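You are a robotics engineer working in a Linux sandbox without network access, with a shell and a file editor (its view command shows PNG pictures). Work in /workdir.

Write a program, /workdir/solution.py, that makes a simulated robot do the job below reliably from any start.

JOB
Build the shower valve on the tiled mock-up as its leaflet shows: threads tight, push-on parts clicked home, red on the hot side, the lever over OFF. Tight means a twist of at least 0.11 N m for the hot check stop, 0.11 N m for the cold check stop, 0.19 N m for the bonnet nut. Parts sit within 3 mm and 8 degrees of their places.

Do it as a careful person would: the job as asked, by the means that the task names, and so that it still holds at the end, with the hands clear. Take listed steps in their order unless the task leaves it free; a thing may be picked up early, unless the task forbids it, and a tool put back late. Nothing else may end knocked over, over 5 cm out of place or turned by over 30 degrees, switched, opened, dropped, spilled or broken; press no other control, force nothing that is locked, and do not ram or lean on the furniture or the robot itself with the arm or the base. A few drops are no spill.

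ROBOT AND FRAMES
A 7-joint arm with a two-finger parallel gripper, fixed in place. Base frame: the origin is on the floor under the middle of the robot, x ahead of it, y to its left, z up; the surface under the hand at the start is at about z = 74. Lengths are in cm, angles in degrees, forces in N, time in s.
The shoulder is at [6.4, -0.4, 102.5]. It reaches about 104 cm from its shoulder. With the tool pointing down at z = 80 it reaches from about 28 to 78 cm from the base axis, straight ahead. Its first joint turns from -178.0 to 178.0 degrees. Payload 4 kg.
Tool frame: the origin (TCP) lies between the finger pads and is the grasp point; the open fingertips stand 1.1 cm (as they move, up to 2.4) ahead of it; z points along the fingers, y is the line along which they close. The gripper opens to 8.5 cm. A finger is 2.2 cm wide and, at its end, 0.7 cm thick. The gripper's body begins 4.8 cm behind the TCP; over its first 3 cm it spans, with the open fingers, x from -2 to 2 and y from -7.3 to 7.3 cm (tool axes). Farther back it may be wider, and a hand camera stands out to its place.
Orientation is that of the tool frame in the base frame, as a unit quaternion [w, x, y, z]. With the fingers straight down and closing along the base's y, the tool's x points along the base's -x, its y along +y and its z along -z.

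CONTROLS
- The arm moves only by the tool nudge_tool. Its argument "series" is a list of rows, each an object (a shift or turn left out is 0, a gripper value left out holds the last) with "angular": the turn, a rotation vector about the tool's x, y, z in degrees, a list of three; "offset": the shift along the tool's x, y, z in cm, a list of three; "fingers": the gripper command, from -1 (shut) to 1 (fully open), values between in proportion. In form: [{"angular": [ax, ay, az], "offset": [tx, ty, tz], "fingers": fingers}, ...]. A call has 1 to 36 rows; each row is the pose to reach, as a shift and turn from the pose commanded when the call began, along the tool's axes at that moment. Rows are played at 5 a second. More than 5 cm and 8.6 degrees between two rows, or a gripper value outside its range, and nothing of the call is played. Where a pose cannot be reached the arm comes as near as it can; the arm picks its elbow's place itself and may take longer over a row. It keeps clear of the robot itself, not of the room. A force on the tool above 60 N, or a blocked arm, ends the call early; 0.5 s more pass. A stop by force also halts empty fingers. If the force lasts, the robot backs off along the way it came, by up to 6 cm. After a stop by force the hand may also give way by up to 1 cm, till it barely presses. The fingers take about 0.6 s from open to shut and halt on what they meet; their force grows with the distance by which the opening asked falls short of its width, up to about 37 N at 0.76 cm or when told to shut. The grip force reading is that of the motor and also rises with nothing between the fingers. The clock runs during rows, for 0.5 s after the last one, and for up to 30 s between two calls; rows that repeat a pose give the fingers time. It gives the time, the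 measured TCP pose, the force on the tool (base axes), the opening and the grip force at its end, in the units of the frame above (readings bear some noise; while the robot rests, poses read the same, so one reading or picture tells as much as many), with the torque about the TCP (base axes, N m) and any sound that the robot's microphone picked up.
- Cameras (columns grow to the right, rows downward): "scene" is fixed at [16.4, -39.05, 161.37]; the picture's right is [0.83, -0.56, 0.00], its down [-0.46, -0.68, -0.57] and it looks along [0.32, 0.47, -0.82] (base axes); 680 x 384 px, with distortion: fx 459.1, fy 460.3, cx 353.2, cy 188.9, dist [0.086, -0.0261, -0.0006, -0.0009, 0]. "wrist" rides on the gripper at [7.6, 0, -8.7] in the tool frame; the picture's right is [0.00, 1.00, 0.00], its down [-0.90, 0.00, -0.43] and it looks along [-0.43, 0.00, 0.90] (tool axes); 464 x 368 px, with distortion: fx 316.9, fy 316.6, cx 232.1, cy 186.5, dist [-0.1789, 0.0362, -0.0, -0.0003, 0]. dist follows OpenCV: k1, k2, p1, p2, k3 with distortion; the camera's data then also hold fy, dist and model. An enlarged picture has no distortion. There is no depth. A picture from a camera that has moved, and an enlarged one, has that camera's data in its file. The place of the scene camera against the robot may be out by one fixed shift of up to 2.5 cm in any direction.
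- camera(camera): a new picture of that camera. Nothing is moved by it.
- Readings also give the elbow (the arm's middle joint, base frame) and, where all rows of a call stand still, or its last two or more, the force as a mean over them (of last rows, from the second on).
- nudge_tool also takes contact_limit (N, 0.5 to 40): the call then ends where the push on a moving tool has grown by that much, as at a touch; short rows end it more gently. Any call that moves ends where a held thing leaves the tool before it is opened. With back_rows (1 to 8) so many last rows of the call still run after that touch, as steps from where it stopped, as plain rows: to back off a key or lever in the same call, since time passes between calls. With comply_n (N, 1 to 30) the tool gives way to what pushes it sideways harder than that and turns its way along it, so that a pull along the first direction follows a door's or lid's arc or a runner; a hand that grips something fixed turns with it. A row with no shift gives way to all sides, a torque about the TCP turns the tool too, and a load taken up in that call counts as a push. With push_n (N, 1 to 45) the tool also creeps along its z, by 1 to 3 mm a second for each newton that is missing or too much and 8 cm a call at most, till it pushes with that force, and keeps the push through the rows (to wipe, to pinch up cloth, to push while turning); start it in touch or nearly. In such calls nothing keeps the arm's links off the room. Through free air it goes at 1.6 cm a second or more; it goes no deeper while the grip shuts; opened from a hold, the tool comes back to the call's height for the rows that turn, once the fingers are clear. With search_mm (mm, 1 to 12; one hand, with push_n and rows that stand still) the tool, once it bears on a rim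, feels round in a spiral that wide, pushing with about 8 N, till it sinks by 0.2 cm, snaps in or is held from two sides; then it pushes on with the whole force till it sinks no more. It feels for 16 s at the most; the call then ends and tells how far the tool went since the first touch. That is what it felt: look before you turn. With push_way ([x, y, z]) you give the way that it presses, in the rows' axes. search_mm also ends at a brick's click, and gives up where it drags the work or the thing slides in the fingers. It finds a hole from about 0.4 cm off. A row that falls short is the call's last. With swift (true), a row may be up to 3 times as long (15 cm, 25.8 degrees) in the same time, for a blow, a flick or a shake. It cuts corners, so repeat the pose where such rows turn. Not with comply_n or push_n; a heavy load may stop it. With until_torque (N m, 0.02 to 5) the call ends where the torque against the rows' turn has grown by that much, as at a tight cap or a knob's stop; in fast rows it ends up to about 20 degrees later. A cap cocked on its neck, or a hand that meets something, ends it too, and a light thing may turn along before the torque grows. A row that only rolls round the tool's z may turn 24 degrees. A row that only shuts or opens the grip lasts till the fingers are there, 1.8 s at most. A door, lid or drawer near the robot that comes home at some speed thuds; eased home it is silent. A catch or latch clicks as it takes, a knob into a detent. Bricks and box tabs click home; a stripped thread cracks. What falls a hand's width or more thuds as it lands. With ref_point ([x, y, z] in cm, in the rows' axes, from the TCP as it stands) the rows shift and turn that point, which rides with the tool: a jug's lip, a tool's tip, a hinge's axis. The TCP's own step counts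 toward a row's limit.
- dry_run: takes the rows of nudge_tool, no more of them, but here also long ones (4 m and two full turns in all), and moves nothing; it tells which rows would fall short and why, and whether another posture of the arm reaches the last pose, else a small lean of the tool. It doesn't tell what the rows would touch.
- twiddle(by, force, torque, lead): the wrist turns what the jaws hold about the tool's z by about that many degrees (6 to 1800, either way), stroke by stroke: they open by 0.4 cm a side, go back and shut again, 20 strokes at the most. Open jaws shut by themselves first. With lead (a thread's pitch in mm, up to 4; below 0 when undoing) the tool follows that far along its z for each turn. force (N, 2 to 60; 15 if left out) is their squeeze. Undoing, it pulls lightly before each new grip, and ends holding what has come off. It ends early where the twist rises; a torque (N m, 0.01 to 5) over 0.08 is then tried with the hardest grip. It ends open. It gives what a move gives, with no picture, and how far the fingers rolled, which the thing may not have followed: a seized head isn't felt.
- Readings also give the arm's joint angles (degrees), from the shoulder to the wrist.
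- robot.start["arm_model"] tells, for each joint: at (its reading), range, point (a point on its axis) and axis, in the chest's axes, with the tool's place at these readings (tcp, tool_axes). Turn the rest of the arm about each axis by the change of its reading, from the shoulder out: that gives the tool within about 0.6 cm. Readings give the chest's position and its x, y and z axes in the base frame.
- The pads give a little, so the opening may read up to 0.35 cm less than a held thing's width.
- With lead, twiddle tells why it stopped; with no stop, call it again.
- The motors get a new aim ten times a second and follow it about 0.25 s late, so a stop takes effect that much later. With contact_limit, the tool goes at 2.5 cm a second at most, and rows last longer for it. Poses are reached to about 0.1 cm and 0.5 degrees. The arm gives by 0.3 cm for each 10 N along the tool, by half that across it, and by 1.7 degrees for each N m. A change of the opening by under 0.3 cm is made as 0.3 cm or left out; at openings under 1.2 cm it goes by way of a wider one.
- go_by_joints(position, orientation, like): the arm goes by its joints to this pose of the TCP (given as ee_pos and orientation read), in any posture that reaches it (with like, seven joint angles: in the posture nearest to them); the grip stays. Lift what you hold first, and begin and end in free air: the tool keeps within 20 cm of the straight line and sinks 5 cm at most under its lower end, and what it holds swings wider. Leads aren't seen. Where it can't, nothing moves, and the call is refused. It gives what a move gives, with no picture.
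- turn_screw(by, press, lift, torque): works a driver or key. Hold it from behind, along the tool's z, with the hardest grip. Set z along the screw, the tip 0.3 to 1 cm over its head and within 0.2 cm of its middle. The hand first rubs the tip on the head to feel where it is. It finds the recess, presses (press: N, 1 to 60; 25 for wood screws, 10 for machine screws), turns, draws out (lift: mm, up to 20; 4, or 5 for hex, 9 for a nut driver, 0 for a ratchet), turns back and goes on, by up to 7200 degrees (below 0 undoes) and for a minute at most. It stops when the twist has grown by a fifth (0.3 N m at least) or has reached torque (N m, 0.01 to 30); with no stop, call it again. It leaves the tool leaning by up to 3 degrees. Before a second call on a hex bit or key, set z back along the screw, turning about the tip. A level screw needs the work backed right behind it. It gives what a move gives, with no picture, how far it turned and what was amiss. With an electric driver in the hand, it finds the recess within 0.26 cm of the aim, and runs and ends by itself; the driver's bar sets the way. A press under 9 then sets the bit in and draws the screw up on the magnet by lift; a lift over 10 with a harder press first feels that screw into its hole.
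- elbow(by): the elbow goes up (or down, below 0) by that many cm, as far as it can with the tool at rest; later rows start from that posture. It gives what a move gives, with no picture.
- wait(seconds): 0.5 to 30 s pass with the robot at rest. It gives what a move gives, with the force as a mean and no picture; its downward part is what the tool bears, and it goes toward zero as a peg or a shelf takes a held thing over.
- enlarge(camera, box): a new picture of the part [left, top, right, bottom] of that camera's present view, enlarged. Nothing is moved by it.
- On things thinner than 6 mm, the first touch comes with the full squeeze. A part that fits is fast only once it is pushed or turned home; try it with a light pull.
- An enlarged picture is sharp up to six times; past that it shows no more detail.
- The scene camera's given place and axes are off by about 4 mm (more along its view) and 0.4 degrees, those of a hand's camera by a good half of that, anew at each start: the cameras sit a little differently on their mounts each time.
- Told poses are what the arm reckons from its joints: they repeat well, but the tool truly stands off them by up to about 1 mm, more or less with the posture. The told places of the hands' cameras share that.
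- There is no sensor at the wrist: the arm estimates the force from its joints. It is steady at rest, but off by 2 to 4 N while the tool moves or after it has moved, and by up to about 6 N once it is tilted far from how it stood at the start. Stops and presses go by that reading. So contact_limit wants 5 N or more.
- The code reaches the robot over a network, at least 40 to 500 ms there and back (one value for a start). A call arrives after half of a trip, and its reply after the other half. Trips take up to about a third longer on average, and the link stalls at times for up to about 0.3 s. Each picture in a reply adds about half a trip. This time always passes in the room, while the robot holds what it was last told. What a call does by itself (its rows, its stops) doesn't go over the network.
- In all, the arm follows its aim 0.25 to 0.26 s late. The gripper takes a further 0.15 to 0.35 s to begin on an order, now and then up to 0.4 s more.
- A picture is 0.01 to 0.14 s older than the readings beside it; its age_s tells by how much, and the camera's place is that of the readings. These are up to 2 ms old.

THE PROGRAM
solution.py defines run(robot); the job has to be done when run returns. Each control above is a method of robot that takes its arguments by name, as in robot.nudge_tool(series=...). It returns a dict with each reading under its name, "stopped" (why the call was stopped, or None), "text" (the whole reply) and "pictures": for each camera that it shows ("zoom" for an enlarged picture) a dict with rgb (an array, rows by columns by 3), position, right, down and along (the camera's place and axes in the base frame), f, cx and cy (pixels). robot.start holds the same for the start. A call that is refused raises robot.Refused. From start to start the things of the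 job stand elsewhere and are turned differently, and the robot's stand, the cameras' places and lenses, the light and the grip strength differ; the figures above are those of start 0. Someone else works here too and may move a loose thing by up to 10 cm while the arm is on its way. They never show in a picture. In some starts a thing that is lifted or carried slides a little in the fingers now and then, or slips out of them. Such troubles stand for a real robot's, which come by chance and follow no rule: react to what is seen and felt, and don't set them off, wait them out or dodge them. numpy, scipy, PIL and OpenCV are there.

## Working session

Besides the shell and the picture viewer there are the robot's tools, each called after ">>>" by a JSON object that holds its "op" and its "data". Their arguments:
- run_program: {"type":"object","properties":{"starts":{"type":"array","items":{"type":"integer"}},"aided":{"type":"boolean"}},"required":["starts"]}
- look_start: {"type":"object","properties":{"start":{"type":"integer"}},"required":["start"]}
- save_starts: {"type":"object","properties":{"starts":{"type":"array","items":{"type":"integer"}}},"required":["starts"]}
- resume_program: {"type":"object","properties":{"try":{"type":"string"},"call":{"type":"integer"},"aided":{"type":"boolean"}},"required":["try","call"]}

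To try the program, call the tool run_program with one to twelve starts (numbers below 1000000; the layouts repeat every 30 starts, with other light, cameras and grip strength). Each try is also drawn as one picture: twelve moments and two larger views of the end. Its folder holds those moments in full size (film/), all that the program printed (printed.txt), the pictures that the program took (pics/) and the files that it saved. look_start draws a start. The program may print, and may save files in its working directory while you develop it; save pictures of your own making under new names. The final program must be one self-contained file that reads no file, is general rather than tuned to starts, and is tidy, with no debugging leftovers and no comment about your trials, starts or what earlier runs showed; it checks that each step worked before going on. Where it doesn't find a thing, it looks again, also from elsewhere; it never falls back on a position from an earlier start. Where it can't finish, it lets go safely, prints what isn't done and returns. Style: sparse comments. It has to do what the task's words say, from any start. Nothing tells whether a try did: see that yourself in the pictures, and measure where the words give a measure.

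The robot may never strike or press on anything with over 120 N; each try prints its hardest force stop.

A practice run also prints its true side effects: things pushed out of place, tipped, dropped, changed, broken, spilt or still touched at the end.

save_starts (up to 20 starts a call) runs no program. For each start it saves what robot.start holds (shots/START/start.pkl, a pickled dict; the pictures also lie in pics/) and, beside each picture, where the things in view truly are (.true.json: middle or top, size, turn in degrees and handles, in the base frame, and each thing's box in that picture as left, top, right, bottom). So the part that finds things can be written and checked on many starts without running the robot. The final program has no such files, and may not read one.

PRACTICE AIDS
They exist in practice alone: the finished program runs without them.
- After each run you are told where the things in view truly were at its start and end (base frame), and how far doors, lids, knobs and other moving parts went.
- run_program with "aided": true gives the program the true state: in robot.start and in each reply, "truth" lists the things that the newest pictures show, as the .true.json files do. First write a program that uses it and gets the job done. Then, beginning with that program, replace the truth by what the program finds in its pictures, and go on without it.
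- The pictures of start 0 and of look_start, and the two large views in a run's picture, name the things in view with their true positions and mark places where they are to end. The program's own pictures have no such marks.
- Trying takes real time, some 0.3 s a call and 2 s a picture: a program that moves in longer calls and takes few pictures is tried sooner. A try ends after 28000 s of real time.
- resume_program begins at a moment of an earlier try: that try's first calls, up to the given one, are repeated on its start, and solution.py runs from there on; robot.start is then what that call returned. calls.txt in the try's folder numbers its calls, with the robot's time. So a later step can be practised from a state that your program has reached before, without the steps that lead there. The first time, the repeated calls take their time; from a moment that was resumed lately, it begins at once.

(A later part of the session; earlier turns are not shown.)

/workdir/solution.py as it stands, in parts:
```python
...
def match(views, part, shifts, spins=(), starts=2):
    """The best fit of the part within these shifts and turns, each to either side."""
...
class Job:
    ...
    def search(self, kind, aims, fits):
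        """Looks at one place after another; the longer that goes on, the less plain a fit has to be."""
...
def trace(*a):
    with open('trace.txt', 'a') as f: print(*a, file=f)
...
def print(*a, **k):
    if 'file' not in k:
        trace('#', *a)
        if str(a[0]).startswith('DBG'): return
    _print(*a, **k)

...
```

>>> {"op": "run_program", "data": {"starts": [0,1,5,6,9,23], "aided": true}}

```text
start 0: the program ran to its end; ended at 688 s after 312 calls; force stops 0; side effects: none; picture: runs/034_start0/film.png
truly, at the start (base frame, cm): scald limit ring middle [65.2, -5.6, 74.8], turned 154.0 degrees; chrome sleeve middle [36.8, -20.5, 76.5], turned 81.0 degrees; shower trim plate middle [42.2, 24.6, 75.6], turned 90.0 degrees; hot check stop middle [35.2, -13.2, 75.0], turned 112.0 degrees; cold check stop middle [44.5, 4.1, 75.0], turned -56.0 degrees; mixer cartridge middle [64.1, -17.9, 75.7], turned -116.0 degrees; bonnet nut middle [56.7, -8.6, 75.3], turned 31.0 degrees; handle spline middle [59.8, -26.3, 74.9], turned 137.0 degrees; shower lever middle [71.3, 30.3, 75.8], turned 8.0 degrees; index cap middle [78.6, -19.4, 74.7], turned 144.0 degrees; air fill nipple middle [52.0, 54.2, 77.4], turned -90.0 degrees; hammer arrestor middle [59.0, 54.2, 78.9], turned -90.0 degrees; blue riser pipe middle [52.0, 60.8, 77.6], turned -90.0 degrees; test gauge middle [66.0, 54.2, 78.6], turned -90.0 degrees; red riser pipe middle [59.0, 60.8, 77.6], turned -90.0 degrees
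truly, at the end (base frame, cm): scald limit ring middle [51.4, 38.3, 74.8], turned -149.0 degrees; chrome sleeve middle [36.8, -20.5, 76.5], turned 81.0 degrees; shower trim plate middle [42.2, 24.6, 75.6], turned 90.0 degrees; hot check stop middle [35.2, -13.2, 75.0], turned 112.0 degrees; cold check stop middle [44.5, 4.1, 75.0], turned -56.0 degrees; mixer cartridge middle [64.1, -17.9, 75.7], turned -116.0 degrees; bonnet nut middle [56.7, -8.6, 75.3], turned 31.0 degrees; handle spline middle [59.8, -26.3, 74.9], turned 137.0 degrees; shower lever middle [71.3, 30.3, 75.8], turned 8.0 degrees; index cap middle [58.0, 30.0, 74.7], turned 110.0 degrees; air fill nipple middle [52.0, 54.2, 77.4], turned -90.0 degrees; test gauge middle [66.0, 54.2, 78.6], turned -90.0 degrees; blue riser pipe middle [52.0, 60.8, 77.6], turned -90.0 degrees
index cap at 2.2 12.1 tip 0|GOT
scald limit ring at 1.7 12.1 tip 180|GOT
no room handle spline
no room cold check stop
index cap at -0.9 12.1 tip 0|it is not where it was|at -0.9 12.1 tip 0|the part slipped out of th|at -1.5 15.0 tip 0|GOT
scald limit ring at 3.1 12.1 tip 0|GOT

start 1: the program ran to its end; ended at 353 s after 157 calls; force stops 0; side effects: none; picture: runs/034_start1/film.png
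truly, at the start (base frame, cm): scald limit ring middle [50.9, -40.6, 74.8], turned 62.0 degrees; chrome sleeve middle [83.9, -28.4, 76.5], turned -55.0 degrees; shower trim plate middle [49.9, 23.8, 75.6], turned -60.0 degrees; hot check stop middle [58.2, -22.0, 75.0], turned -113.0 degrees; cold check stop middle [42.8, -39.7, 75.0], turned 79.0 degrees; mixer cartridge middle [64.7, -31.9, 75.7], turned -125.0 degrees; bonnet nut middle [62.2, -44.2, 75.3], turned 40.0 degrees; handle spline middle [51.0, -24.6, 74.9], turned 107.0 degrees; shower lever middle [76.9, 28.9, 75.8], turned -133.0 degrees; index cap middle [36.2, -11.1, 74.7], turned 112.0 degrees; shower valve leaflet middle [83.4, -0.2, 87.3], turned -86.0 degrees
truly, at the end (base frame, cm): scald limit ring middle [50.9, -40.6, 74.8], turned 62.0 degrees; chrome sleeve middle [83.9, -28.4, 76.5], turned -55.0 degrees; shower trim plate middle [49.9, 23.8, 75.6], turned -60.0 degrees; hot check stop middle [58.2, -22.0, 75.0], turned -113.0 degrees; cold check stop middle [42.8, -39.7, 75.0], turned 79.0 degrees; mixer cartridge middle [64.7, -31.9, 75.7], turned -125.0 degrees; bonnet nut middle [62.2, -44.2, 75.3], turned 40.0 degrees; handle spline middle [51.0, -24.6, 74.9], turned 107.0 degrees; shower lever middle [76.9, 28.9, 75.8], turned -133.0 degrees; index cap middle [62.9, 16.7, 74.9], turned 136.0 degrees; shower valve leaflet middle [83.4, -0.2, 87.3], turned -86.0 degrees; test gauge middle [66.0, 44.2, 78.6], turned -90.0 degrees; hammer arrestor middle [59.0, 44.2, 78.9], turned -90.0 degrees; air fill nipple middle [52.0, 44.2, 77.4], turned -90.0 degrees; white riser pipe middle [66.0, 50.8, 77.6], turned -90.0 degrees; red riser pipe middle [59.0, 50.8, 77.6], turned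 -90.0 degrees
index cap at 0.4 12.2 tip 8|GOT
no room scald limit ring
no room handle spline
no room cold check stop
index cap at 1.4 12.1 tip 51|GOT
no room scald limit ring

start 5: the program ran to its end; ended at 902 s after 441 calls; force stops 0; side effects: none; picture: runs/034_start5/film.png
truly, at the start (base frame, cm): scald limit ring middle [52.1, -20.7, 74.8], turned -89.0 degrees; chrome sleeve middle [45.4, -11.4, 76.5], turned -36.0 degrees; shower trim plate middle [46.3, 18.8, 75.6], turned 108.0 degrees; hot check stop middle [60.2, -20.6, 75.0], turned -118.0 degrees; cold check stop middle [56.2, -38.7, 75.0], turned -16.0 degrees; mixer cartridge middle [82.1, -19.7, 75.7], turned -105.0 degrees; bonnet nut middle [71.1, -19.0, 75.3], turned -153.0 degrees; handle spline middle [83.6, -31.9, 74.9], turned -146.0 degrees; shower lever middle [72.3, 19.5, 75.8], turned -166.0 degrees; index cap middle [53.1, -33.3, 74.7], turned -99.0 degrees
truly, at the end (base frame, cm): scald limit ring middle [60.0, 31.1, 75.1], turned 31.0 degrees; chrome sleeve middle [45.4, -11.4, 76.5], turned -36.0 degrees; shower trim plate middle [46.3, 18.8, 75.6], turned 108.0 degrees; hot check stop middle [60.2, -20.6, 75.0], turned -118.0 degrees; cold check stop middle [44.8, -35.2, 75.0], turned -150.0 degrees; mixer cartridge middle [82.1, -19.7, 75.7], turned -105.0 degrees; bonnet nut middle [71.1, -19.0, 75.3], turned -153.0 degrees; handle spline middle [52.3, -28.3, 74.9], turned 61.0 degrees; index cap middle [60.1, -35.0, 74.7], turned 93.0 degrees; hammer arrestor middle [64.0, 49.2, 78.9], turned -90.0 degrees; air fill nipple middle [57.0, 49.2, 77.4], turned -90.0 degrees; test gauge middle [71.0, 49.2, 78.6], turned -90.0 degrees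; red riser pipe middle [64.0, 55.8, 77.6], turned -90.0 degrees; white riser pipe middle [71.0, 55.8, 77.6], turned -90.0 degrees; shower valve leaflet middle [91.3, 11.2, 87.3], turned -88.0 degrees
index cap at 1.9 12.1 tip 0|GOT
scald limit ring at 1.7 12.1 tip 0|the jaws closed to 0.0 cm|at 2.3 13.0 tip 0|GOT
handle spline at -0.8 -12.3 tip 90|GOT
cold check stop at -1.2 -12.1 tip 0|GOT
index cap at 0.6 -12.5 tip 52|GOT
scald limit ring at 0.1 -12.0 tip 0|the part slipped out of th|at -0.0 -14.1 tip 90|GOT

start 6: the program ran to its end; ended at 834 s after 374 calls; force stops 0; side effects: none; picture: runs/034_start6/film.png
truly, at the start (base frame, cm): scald limit ring middle [15.8, -52.0, 74.8], turned -86.0 degrees; chrome sleeve middle [39.7, -61.8, 76.5], turned 113.0 degrees; shower trim plate middle [58.4, -17.0, 75.6], turned 70.0 degrees; hot check stop middle [23.9, -67.9, 75.0], turned 166.0 degrees; cold check stop middle [30.0, -51.7, 75.0], turned 44.0 degrees; mixer cartridge middle [30.1, -29.0, 75.7], turned -27.0 degrees; bonnet nut middle [16.7, -43.4, 75.3], turned 53.0 degrees; handle spline middle [21.8, -37.5, 74.9], turned -177.0 degrees; shower lever middle [82.2, -19.1, 75.8], turned 79.0 degrees; index cap middle [32.0, -47.6, 74.7], turned -92.0 degrees; shower valve leaflet middle [71.1, -56.0, 87.3], turned -136.0 degrees
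truly, at the end (base frame, cm): scald limit ring middle [12.6, -53.9, 74.8], turned -23.0 degrees; shower trim plate middle [58.4, -17.0, 75.6], turned 70.0 degrees; cold check stop middle [32.1, -49.4, 75.0], turned -73.0 degrees; mixer cartridge middle [30.1, -29.0, 75.7], turned -27.0 degrees; bonnet nut middle [16.7, -43.4, 75.3], turned 53.0 degrees; handle spline middle [26.7, -39.0, 74.9], turned 28.0 degrees; shower lever middle [82.2, -19.1, 75.8], turned 79.0 degrees; index cap middle [23.7, -58.2, 74.7], turned -14.0 degrees
index cap at -1.9 -12.2 tip 8|GOT
setup scald limit ring it is not where it was
handle spline at -2.5 -12.1 tip 90|GOT
cold check stop at -2.5 -12.1 tip 0|GOT
index cap at -1.4 -12.1 tip 0|GOT
scald limit ring at -1.1 -12.1 tip 0|it is not where it was|at -1.1 -12.1 tip 0|GOT

start 9: the program ran to its end; ended at 913 s after 439 calls; force stops 0; side effects: none; picture: runs/034_start9/film.png
truly, at the start (base frame, cm): scald limit ring middle [47.2, -24.8, 74.8], turned 83.0 degrees; chrome sleeve middle [55.4, -37.6, 76.5], turned 166.0 degrees; shower trim plate middle [52.2, 17.7, 75.6], turned 31.0 degrees; hot check stop middle [73.9, -13.1, 75.0], turned 95.0 degrees; cold check stop middle [77.6, -31.0, 75.0], turned 119.0 degrees; mixer cartridge middle [33.8, -8.6, 75.7], turned -152.0 degrees; bonnet nut middle [62.8, -26.6, 75.3], turned 76.0 degrees; handle spline middle [68.2, -35.7, 74.9], turned 14.0 degrees; shower lever middle [82.5, 26.5, 75.8], turned -48.0 degrees; index cap middle [36.3, -36.7, 74.7], turned 16.0 degrees
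truly, at the end (base frame, cm): scald limit ring middle [53.1, -25.7, 74.8], turned -179.0 degrees; chrome sleeve middle [55.4, -37.6, 76.5], turned 166.0 degrees; shower trim plate middle [52.2, 17.7, 75.6], turned 31.0 degrees; hot check stop middle [73.9, -13.1, 75.0], turned 95.0 degrees; cold check stop middle [34.2, -40.2, 75.0], turned 51.0 degrees; mixer cartridge middle [33.8, -8.6, 75.7], turned -152.0 degrees; bonnet nut middle [62.8, -26.6, 75.3], turned 76.0 degrees; handle spline middle [41.5, -30.0, 74.9], turned 50.0 degrees; shower lever middle [82.5, 26.5, 75.8], turned -48.0 degrees; index cap middle [45.4, -39.5, 74.7], turned -81.0 degrees; shower valve leaflet middle [88.9, -2.0, 87.3], turned -90.0 degrees
index cap at -1.8 -12.2 tip 0|GOT
scald limit ring at -2.3 -12.2 tip 0|GOT
handle spline at -1.3 -12.1 tip 90|GOT
cold check stop at -1.7 -12.1 tip 0|GOT
index cap at -0.6 -12.2 tip 0|it is not where it was|at -0.7 -12.2 tip 0|GOT
scald limit ring at -2.1 -12.2 tip 0|GOT

start 23: the program ran to its end; ended at 343 s after 167 calls; force stops 0; side effects: none; picture: runs/034_start23/film.png
truly, at the start (base frame, cm): scald limit ring middle [35.2, -33.6, 74.8], turned 131.0 degrees; chrome sleeve middle [46.1, -63.5, 76.5], turned 36.0 degrees; shower trim plate middle [68.1, -16.1, 75.6], turned 171.0 degrees; hot check stop middle [14.6, -37.1, 75.0], turned -169.0 degrees; cold check stop middle [25.4, -52.6, 75.0], turned 114.0 degrees; mixer cartridge middle [30.1, -72.5, 75.7], turned 54.0 degrees; bonnet nut middle [37.8, -48.6, 75.3], turned 58.0 degrees; handle spline middle [28.6, -58.2, 74.9], turned -64.0 degrees; shower lever middle [73.6, -33.6, 75.8], turned 127.0 degrees; index cap middle [26.7, -68.6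, 74.7], turned -143.0 degrees; air fill nipple middle [78.6, -2.0, 77.4], turned -135.0 degrees; hammer arrestor middle [83.6, -6.9, 78.9], turned -135.0 degrees
truly, at the end (base frame, cm): scald limit ring middle [14.8, -52.8, 75.1], turned 105.0 degrees; chrome sleeve middle [46.1, -63.5, 76.5], turned 36.0 degrees; shower trim plate middle [68.1, -16.1, 75.6], turned 171.0 degrees; hot check stop middle [14.6, -37.1, 75.0], turned -169.0 degrees; cold check stop middle [23.4, -48.8, 75.0], turned -102.0 degrees; mixer cartridge middle [30.1, -72.5, 75.7], turned 54.0 degrees; bonnet nut middle [37.8, -48.6, 75.3], turned 58.0 degrees; handle spline middle [28.6, -58.2, 74.9], turned -64.0 degrees; index cap middle [26.7, -68.6, 74.7], turned -143.0 degrees
no room index cap
scald limit ring at 3.0 -12.1 tip 180|GOT
no room handle spline
cold check stop at 2.8 -12.1 tip 0|GOT
no room index cap
no room scald limit ring
```

```bash
cd /workdir; cp dev/final_v2.py solution.py; cat > dev/slips.py <<'E'
import glob, re, collections
picks = collections.Counter(); slips = collections.Counter()
for f in sorted(glob.glob("runs/0[23]*/trace.txt")):
    run = f.split("/")[1]
    if run[:3] in ("020", "034"): continue
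    L = open(f).read().splitlines(); kind = hov = lift = None
    for i, l in enumerate(L):
        if l.startswith("* hover"):
            m = re.match(r"\* hover (.*?) [-\d.]+/\S+ at \[ *(\S+) +(\S+) +(\S+) *\] tip (\d+)", l); kind, hov = m[1], m
        if "contact_limit': 30" in l:
            lift = re.match(r" *(\S+) nudge.*?\[(.*?)\] \[(.*?)\] F \[(.*?)\] w (\S+)", l); picks[kind] += 1; li = i
            fz = float(lift[4].split(",")[2])
            if fz < -4.0: print("HEAVY", run, kind, lift[4])
        if l.startswith("#") and "slipped out" in l:
            m = re.match(r" *(\S+) (\w+) (\d+).*?\[(.*?)\] \[(.*?)\] F", L[i - 1]); slips[kind] += 1
            row = re.search(r"in row (\d+)", L[i - 1])
            print(run, kind[:12], "tip", hov[5], "tilt", lift[3].split(",")[1], "w", lift[5], "dt %.1f" % (float(m[1]) - float(lift[1])), "calls", sum(x.startswith("  ") and "view" not in x for x in L[li + 1:i]), "z", m[4].split(",")[2], "row", row and row[1])
print({k: (slips[k], v) for k, v in picks.items()})
E
python3 dev/slips.py
```

```text
021_start4 chrome sleev tip 0 tilt  0.0 w 5.2 dt 1.9 calls 1 z  81.41 row 5
HEAVY 021_start4 trim plate 1.1, 0.6, -4.2
021_start4 lever tip 0 tilt  0.0 w 4.0 dt 2.5 calls 1 z  84.28 row 7
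021_start4 index cap tip 0 tilt  -0.1 w 2.19 dt 1.9 calls 1 z  79.75 row 6
HEAVY 021_start5 bonnet nut -2.8, 1.4, -4.2
HEAVY 021_start5 lever -0.1, -0.2, -6.0
021_start5 index cap tip 0 tilt  -0.0 w 2.17 dt 4.2 calls 1 z  88.4 row 18
021_start7 trim plate tip 0 tilt  -0.3 w 5.83 dt 5.3 calls 1 z  91.52 row 22
021_start8 trim plate tip 0 tilt  0.2 w 5.85 dt 5.0 calls 1 z  95.05 row 20
022_start14 lever tip 180 tilt  47.9 w 4.0 dt 5.4 calls 1 z  78.81 row 24
022_start14 lever tip 0 tilt  0.3 w 3.96 dt 3.0 calls 1 z  82.28 row 11
HEAVY 022_start15 mixer cartridge 0.6, 0.5, -5.0
HEAVY 022_start15 bonnet nut 0.6, 1.7, -4.8
022_start15 bonnet nut tip 90 tilt  -24.1 w 4.68 dt 2.7 calls 1 z  82.26 row 10
HEAVY 022_start15 bonnet nut 2.1, -0.9, -6.3
HEAVY 022_start15 bonnet nut 0.3, -0.3, -4.1
022_start15 scald limit  tip 90 tilt  -9.0 w 2.57 dt 2.5 calls 1 z  79.2 row 10
HEAVY 022_start15 trim plate 1.6, 1.4, -4.5
HEAVY 022_start15 lever 3.5, 0.9, -6.2
022_start15 lever tip 90 tilt  47.7 w 3.97 dt 7.9 calls 4 z  81.75 row 3
023_start0 mixer cartri tip 90 tilt  55.2 w 3.5 dt 1.9 calls 1 z  83.85 row 6
023_start0 mixer cartri tip 90 tilt  62.1 w 0.0 dt 0.0 calls 0 z  79.02 row 4
023_start17 hot check st tip 0 tilt  -8.3 w 2.04 dt 6.8 calls 3 z  85.08 row 6
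023_start19 lever tip 0 tilt  0.4 w 3.95 dt 2.3 calls 1 z  81.4 row 8
023_start7 cold check s tip 0 tilt  -0.1 w 2.09 dt 1.4 calls 1 z  84.26 row 4
024_start33 trim plate tip 0 tilt  -0.0 w 2.89 dt 0.0 calls 0 z  80.62 row 4
024_start35 lever tip 0 tilt  -8.3 w 0.0 dt 0.0 calls 0 z  80.13 row 4
024_start43 trim plate tip 0 tilt  0.3 w 0.57 dt 0.0 calls 0 z  80.58 row 4
024_start46 hot check st tip 90 tilt  -7.9 w 2.07 dt 1.7 calls 1 z  78.49 row 5
HEAVY 024_start46 lever 0.3, -0.5, -4.5
HEAVY 024_start48 hot check stop 0.8, 1.7, -4.2
024_start48 hot check st tip 90 tilt  32.1 w 2.0 dt 5.4 calls 2 z  79.43 row 8
HEAVY 024_start48 bonnet nut 1.9, 1.8, -4.2
HEAVY 024_start48 trim plate 1.1, 0.4, -5.7
HEAVY 024_start48 lever 0.7, -0.4, -5.8
025_start34 index cap tip 0 tilt  0.3 w 2.16 dt 5.3 calls 1 z  92.7 row 24
025_start36 mixer cartri tip 90 tilt  -23.6 w 0.72 dt 0.0 calls 0 z  80.03 row None
025_start36 mixer cartri tip 90 tilt  -23.9 w 3.5 dt 2.9 calls 1 z  85.95 row 8
HEAVY 025_start36 trim plate 2.7, 0.2, -4.6
025_start37 hot check st tip 180 tilt  -24.0 w 2.09 dt 8.7 calls 3 z  78.63 row 11
025_start37 bonnet nut tip 0 tilt  -0.0 w 4.68 dt 1.7 calls 1 z  81.69 row 4
HEAVY 025_start38 trim plate -1.6, -2.7, -4.6
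025_start38 lever tip 0 tilt  16.1 w 0.0 dt 0.0 calls 0 z  80.18 row 4
HEAVY 025_start38 lever -1.3, -2.0, -4.7
HEAVY 025_start42 trim plate -2.8, 1.4, -4.1
HEAVY 027_start62 trim plate 0.7, 2.2, -4.4
HEAVY 027_start63 bonnet nut -0.9, 0.1, -4.7
HEAVY 027_start63 trim plate 0.4, 0.6, -4.4
HEAVY 027_start63 lever -0.7, -0.6, -4.3
HEAVY 027_start64 trim plate -1.0, 5.7, -6.3
027_start64 trim plate tip 0 tilt  0.3 w 5.83 dt 3.1 calls 1 z  92.32 row 10
027_start69 chrome sleev tip 0 tilt  0.1 w 5.19 dt 3.0 calls 1 z  82.01 row 9
027_start71 trim plate tip 0 tilt  -0.2 w 5.81 dt 2.0 calls 1 z  84.9 row 7
HEAVY 027_start72 trim plate -1.4, 2.0, -5.6
HEAVY 027_start72 lever -0.2, -0.1, -4.1
028_start95 chrome sleev tip 0 tilt  0.3 w 4.17 dt 0.0 calls 0 z  81.14 row None
028_start95 handle splin tip 90 tilt  40.0 w 2.18 dt 3.9 calls 1 z  78.31 row 14
HEAVY 031_start20 scald limit ring 0.0, -0.3, -4.6
HEAVY 031_start20 lever -1.0, 0.5, -4.7
031_start27 lever tip 0 tilt  23.7 w 3.98 dt 1.5 calls 1 z  79.93 row 4
HEAVY 032_start20 trim plate -0.3, -0.4, -5.4
HEAVY 032_start20 lever -0.1, 0.7, -5.6
HEAVY 032_start20 lever -3.2, 1.6, -4.4
032_start22 handle splin tip 90 tilt  -15.7 w 1.76 dt 2.4 calls 1 z  80.96 row 9
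032_start28 trim plate tip 0 tilt  0.0 w 1.39 dt 0.0 calls 0 z  80.68 row 4
032_start3 scald limit  tip 0 tilt  0.1 w 2.06 dt 2.2 calls 1 z  89.79 row 9
{'hot check stop': (4, 90), 'cold check stop': (1, 86), 'mixer cartridge': (4, 90), 'bonnet nut': (2, 92), 'scald limit ring': (2, 85), 'chrome sleeve': (3, 87), 'trim plate': (7, 84), 'handle spline': (2, 88), 'lever': (8, 120), 'index cap': (3, 109)}
```

```bash
cd /workdir && ls && cat final.sh && wc -l src/*.py && ls runs | tail -5
```

```text
__pycache__
build.sh
dev
final.sh
mont.py
pics
runs
shots
solution.py
src
start0
#!/bin/bash
cd /workdir; cat src/*.py | grep -v 'DBG' > solution.py; python3 -m py_compile solution.py; wc -l solution.py
  128 src/a_geom.py
  250 src/b_parts.py
  168 src/c_view.py
  253 src/cc_find.py
  268 src/d_arm.py
  254 src/e_site.py
  487 src/f_job.py
 1808 total
034_start1
034_start23
034_start5
034_start6
034_start9
```

```bash
cd /workdir && cat src/e_site.py
```

```text
# ---------------------------------------------------------------- the bench and plans on it

# Beyond the work place: u, v, half the extent along each, and the height that is kept clear of.
KEEP_OUT = [(0, 73, 25, 30, 10), (35, 78, 17, 30, 28), (0, -88, 60, 30, 21), (70, 0, 30, 110, 40)]


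class Site:
    """What is known of the bench. The mock-up's axes: u toward the leaflet, v toward HOT."""

    def __init__(self, middle, yaw):
        self.middle, self.yaw = middle, yaw
        self.tile, self.leaflet = np.zeros(3), None
        self.loose, self.built = {}, {VALVE: self.seat(VALVE, VALVE.home)}
        self.pipes = [PIPE.resting(LYING, self.at(0, side * (PIPE_END - PIPE.height / 2)), yaw + 90, PIPE_Z - PIPE.radius)
                      for side in (1, -1)]

    def at(self, u, v, z=BENCH):
        return at_height(self.middle + u * heading(self.yaw) + v * heading(self.yaw + 90), z)

    def place(self, points):
        return np.moveaxis((points - self.middle) @ turn(UP, self.yaw)[:, :2], -1, 0)

    def seat(self, kind, foot):
        return Part(kind, self.at(0, kind.side, TILE + foot), turn(UP, self.yaw + 180))

    def twist(self, part):
        """How far a keyed part is turned from the way it should point."""
        return abs(wrap(bearing(part.R[:, 0]) - self.yaw - 180)) * part.kind.keyed

    def seats(self, part):
        kind, off = part.kind, part.p - self.seat(part.kind, 0).p
        return (np.linalg.norm(off[:2]) < 0.35 and kind.home - 0.4 < off[2] < kind.entry + 0.35
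                and part.axis[2] > 0.99 and self.twist(part) < 3)

    @property
    def top(self):
        return max(part.hull[:, 2].max() for part in self.built.values())

    @property
    def mockup(self):
        return np.array([block(self.middle, self.yaw, TILE_HALF, TILE_HALF, 0, TILE)])

    def blocks(self, but=None):
        foot, yaw = self.leaflet or (self.at(TILE_HALF + 2, 0), self.yaw)
        half = LEAFLET_HALF + (1.5 if self.leaflet else 8)
        rows = [block(foot + heading(yaw) * LEAFLET_RUN * (1 + share) / 2, yaw, LEAFLET_RUN * (1 - share) / 2 + 0.3, half, 0,
                      BENCH + LEAFLET_RISE * (share + 1 / 20)) for share in np.arange(20) / 20]
        rows += [*self.mockup]
        rows += [block(self.at(u, v), self.yaw, half_u, half_v, 0, BENCH + height) for u, v, half_u, half_v, height in KEEP_OUT]
        parts = [part for part in (*self.pipes, *self.loose.values(), *self.built.values()) if part.kind is not but]
        return np.array(rows + [row for part in parts for row in part.blocks()])

    def way_out(self, part):
        """The level shift that takes a part from under a pipe's end or an open side of the mock-up."""
        u, v = abs(self.place(part.skin[part.skin[:, 2] < PIPE_Z]))
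        depths = np.where(u < PIPE.radius + 0.6, PIPE_END + 0.6, TILE_HALF + 0.2) - v
        return heading(self.yaw + 90) * np.sign(self.place(part.middle)[1]) * depths[u < TILE_HALF - 2].max(initial=0)

    def levels(self):
        """The heights of the tops that a part could rest on."""
        parts = [*self.built.values()] + [part for part in self.loose.values() if part.kind is PLATE]
        return sorted({BENCH, TILE} | {round(row[7] - 0.1, 1) for part in parts for row in part.blocks()})

    def open_at(self, level, but):
        """A test for the places where a part could rest at this level."""
        blocks = self.blocks(but)
        higher, under = blocks[blocks[:, 7] > level + 0.15], blocks[abs(blocks[:, 7] - level - 0.05) <= 0.1]

        def test(points):
            coarse = points[::3, ::3]
            free = (plan_gaps(coarse, higher) > 0).all(-1) & ((level == BENCH) | (plan_gaps(coarse, under) < 0).any(-1))
            return free.repeat(3, 0).repeat(3, 1)[:points.shape[0], :points.shape[1]]

        return test

    def free_spots(self, reach, kind, near):
        """Places on the bench with room for the part and the hand, the best first."""
        spots = np.array([self.at(u, v) for u in range(-26, 9, 3) for v in range(-38, 33, 3)])
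        gaps = np.minimum(plan_gaps(spots, self.blocks(kind)).min(1) - kind.span / 2, 7)
        costs = [abs(reach.radius(spot) - 56) / 8 + np.linalg.norm(spot - near) / 25 for spot in spots] - gaps
        return spots[np.argsort(costs)[:4]]


def strain(reach, p, R, balls, blocks, margin=1.2):
    """How awkward a pose of the hand is; infinite where it is out of reach or hits something."""
    room = reach.room(p, R)
    if room < 0:
        return math.inf
    balls = moved(balls, p, R)
    gaps = clearances(balls, blocks)
    if gaps.min() < 0.08 or (balls[:, 2] - balls[:, 3]).min() < BENCH + 0.1:
        return math.inf
    roll = wrap(hand_angles(R)[0] - reach.azimuth(p))
    return 0.004 * max(25 - room, 0) ** 2 + 2 * (np.maximum(1 - gaps / margin, 0) ** 2).sum() + 0.002 * abs(roll)


def lean_cost(tilt):
    """Leaning costs more with the camera on the low side."""
    return abs(tilt) / 30 + (tilt / (80 if tilt > 0 else 50)) ** 2


def vantage(reach, site, target, distance, along=None):
    """A pose of the open hand from which the camera sees the target: from above, or slanting along a way."""
    blocks, balls, poses = site.blocks(), hand_balls(8.5), []
    for yaw, tilt, extra in itertools.product(range(0, 360, 20), (-24, -10, 0, 12, 25, 38, 50, 62, 74), (0, 6)):
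        p, R = camera_pose(target, distance + extra, site.yaw + yaw, tilt)
        sight = R @ LENS_AXES[:, 2]
        line = np.pad(target - np.outer(np.linspace(3, distance, 20), sight), ((0, 0), (0, 1)))
        hidden = target[2] < TILE and clearances(line, site.mockup).min() < 1.5
        slant = math.degrees(math.acos(min(-sight[2], 1)))
        wish = abs(slant - 15) / 25 if along is None else 5 * abs(abs(sight @ along) - 0.65)
        poses.append((wish + 3 * hidden + extra / 10, p, R))
    best = (math.inf,)
    for cost, p, R in sorted(poses, key=lambda pose: pose[0]):
        if cost < best[0]:
            best = min(best, (cost + strain(reach, p, R, balls, blocks, 3), p, R), key=lambda pose: pose[0])
    if len(best) == 1:
        raise Trouble("there is no place to look from")
    return best[1:]


@dataclass
class Grasp:
    p: np.ndarray
    R: np.ndarray
    held: Part       # in the hand's axes
    width: float
    opening: float
    away: np.ndarray  # the way out


def holds(line, width, opening, limits):
    """Where in the hand the middle of a line to be gripped lies best, also off to either side, and how good that is.

    The fingertips stay beyond each limit, a plane given by its normal and its level from that middle.
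    """
    tip = fingertip(width)
    across, depth = (a.ravel() for a in np.meshgrid(np.linspace(-1.2, 1.2, 25), np.arange(-0.9, 1.6, 0.05)))
    places = np.column_stack([across, 0 * across, tip - depth])
    points = places[:, None] + np.linspace(-0.5, 0.5, 21)[:, None] * line
    length = ((abs(points[..., 0]) < 1.05) & (points[..., 2] < tip - 0.05)).mean(1) * np.linalg.norm(line)
    tips = np.vstack([hand_balls(w)[:12, :3] for w in (width, opening)])
    free = length > 0.25
    for normal, level in limits:
        free &= (tips @ normal).min() - places @ normal >= level
    merit = np.minimum(length, 1.7) - 0.2 * abs(across) + 0.05 * depth
    choices = [(free, 0), (free & (across > 0.55), 2), (free & (across < -0.55), 2)]
    return [(places[some][merit[some].argmax()], merit[some].max() - loss) for some, loss in choices if some.any()]


def grasps(part, limit):
    """Ways to take the part that keep the fingertips beyond a plane in its axes, with their costs, the cheapest first."""
    kind, slanted, rows = part.kind, part.slanted, []
    grips = [(*grip, False) for grip in kind.grips]
    if abs(part.axis[2]) < 0.2 and kind.height < 6 and not kind.keyed and limit[0][2] < 0.5:
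        grips.append((0, kind.height, kind.height, 0, True))
    any_yaw = not slanted and (limit[0][2] > 0.5 or not kind.keyed)
    banks = (0, 8, -8, 15, -15, 22, -22, 28, -28) if slanted or kind.keyed else (0,)
    tilts = (0, 8, -8, 16, -16, 24, -24, 32, -32, 40, -40, 48, -48, 55, 62)
    for rank, tilt, bank, spare in itertools.product(range(len(grips)), tilts, banks, (1.5, 0.7)):
        low, high, width, wall, ends = grips[rank]
        if ends and bank:
            continue
        middle, known = part.p + part.axis * (low + high) / 2, {}
        along = bearing(part.axis) + 90 * ends if slanted else bearing(part.R[:, 0]) + 90
        for yaw in range(0, 360, 10) if any_yaw else (along, along + 180):
            R, level = hand_axes(yaw, tilt, bank), hand_axes(yaw, tilt)
            axes = level.T @ part.squared_to(level).R
            key = 0 if any_yaw else yaw
            if key not in known:
                line = axes[:, 0] * kind.radius if ends else axes[:, 2] * (high - low)
                limits = [(R[2], part.hull[:, 2].min() + 0.2 - middle[2]),
                          (axes @ limit[0], limit[1] - limit[0][2] * (low + high) / 2),
                          (-wall * axes[:, 2], (low - high) / 2)]
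                known[key] = holds(line, width, width + spare, limits)
            for place, merit in known[key]:
                held = Part(kind, place - axes[:, 2] * (low + high) / 2, axes)
                cost = lean_cost(tilt) + abs(bank) / (8 if slanted else 3) + rank + (spare < 1) + 2 - merit
                rows.append((cost, Grasp(middle - R @ place, R, held, width, width + spare, R @ level[2])))
    return sorted(rows, key=lambda row: row[0])


def repeat_cost(grasp, failed):
    return 4 * sum(np.linalg.norm(other.p - grasp.p) < 3 and np.trace(other.R.T @ grasp.R) > 2.8 for other in failed)


def awkward_grasp(reach, site, part, failed):
    """Any pinch that gets a cornered part out; the jaws may turn it as they close."""
    kind, blocks, best = part.kind, site.blocks(part.kind), (math.inf,)
    skin = part.skin
    level, middle = skin[:, 2].min(), skin.mean(0)
    heights = {level + 0.25, max(level + 0.25, middle[2] - 0.5)}
    for yaw, tilt, bank in itertools.product(range(0, 360, 15), (0, 4, -4, 9, -9, 16, -16, 26, -26, 40), (0, 14, -14, 28, -28)):
        R = hand_axes(site.yaw + yaw, tilt, bank)
        for across, height in itertools.product(np.linspace(-1, 1, 11) * (kind.span / 2 + 0.3), heights):
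            tip = at_height(middle + across * heading(site.yaw + yaw), height + 1.1 * abs(R[2, 0]) + 2 * abs(R[2, 1]))
            x, y, z = ((skin - tip) @ R).T
            near, firm = y[(abs(x) < 1.3) & (z < 0.2)], y[(abs(x) < 1) & (z < -0.15)]
            if len(firm) < 6 or np.ptp(near) > 7.7:
                continue
            width, opening = np.ptp(firm) + 0.01, np.ptp(near) + 0.8
            cost = 20 * np.ptp(y[abs(x) < 2.5]) / width + 3 * abs(across) / kind.span + lean_cost(tilt) + abs(bank) / 10
            p = tip + R @ (0, (near.max() + near.min()) / 2, -fingertip(width))
            if cost < best[0] and reach.room(p + 4 * UP, R) > 0:
                cost += strain(reach, p, R, np.vstack([hand_balls(opening), hand_balls(width)]), blocks)
                grasp = Grasp(p, R, part.into(p, R), width, opening, R @ hand_axes(0, tilt)[2])
                best = min(best, (cost + repeat_cost(grasp, failed), grasp), key=lambda row: row[0])
    if len(best) == 1:
        raise Trouble("the hand cannot take it where it lies")
    return best[1]


def hand_for(held, goal):
    R = goal.R @ held.R.T
    return goal.p - R @ held.p, R


def setting(reach, site, held, width, rest, spots, slack=0.0):
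    """The best goal for the held part, on its seat or, with a rest, on one of the spots: its cost and the goal."""
    kind = held.kind
    blocks, balls, best = site.blocks(kind), hand_balls(width + 0.8), (math.inf, None)
    goals = [kind.resting(rest, spot, 0, BENCH) for spot in spots] if rest else [site.seat(kind, kind.entry)]
    for goal, spin in itertools.product(goals, [0] if kind.keyed and not rest else range(0, 360, 15)):
        goal = goal.shifted(0, UP * spin)
        p, R = hand_for(held, goal)
        if abs(R[2, 1]) < 0.1 + slack and R[2, 2] < 0.05 + slack and reach.room(p + UP * 7, R) > 0:
            radial = abs(goal.axis @ heading(reach.azimuth(goal.p)))
            cost = strain(reach, p + UP * slack, R, balls, blocks) + lean_cost(hand_angles(R)[1]) + 3 * radial
            best = min(best, (cost, goal), key=lambda row: row[0])
    return best


def plan_move(reach, site, part, failed=()):
    """How to take the part, and how to set it down on the bench first where it cannot go straight to its seat."""
    kind, spots = part.kind, site.free_spots(reach, part.kind, part.middle)
    blocks = np.vstack([site.blocks(kind), *part.blocks(1)])
    ways = [None, UPRIGHT] if part.axis[2] > 0.7 else [None, UPRIGHT, kind.lying] if part.axis[2] > -0.7 else [kind.lying]
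    best = (math.inf,)
    for rank, (rest, slack) in enumerate([(rest, 0) for rest in ways] + [(ways[-1], 0.6)]):
        resting, known = rest and kind.resting(rest, np.zeros(3), 0, 0), {}
        if best[0] < 7 * rank:
            break
        for cost, grasp in grasps(part, (resting.R[2], 0.2 - slack - resting.p[2]) if rest else (UP, kind.floor)):
            cost += 7 * rank + repeat_cost(grasp, failed)
            if cost < best[0] and reach.room(grasp.p + 4 * grasp.away, grasp.R) > 0:
                cost += strain(reach, grasp.p, grasp.R, np.vstack([hand_balls(grasp.opening), hand_balls(grasp.width)]), blocks)
                if cost < best[0]:
                    key = tuple(np.r_[grasp.held.R.ravel(), grasp.held.p].round(1))
                    if key not in known:
                        known[key] = setting(reach, site, grasp.held, grasp.width, rest, spots, slack)[0]
                    best = min(best, (cost + known[key], grasp, rest), key=lambda row: row[0])
    return best[1:] or (awkward_grasp(reach, site, part, failed), AS_HELD)
```

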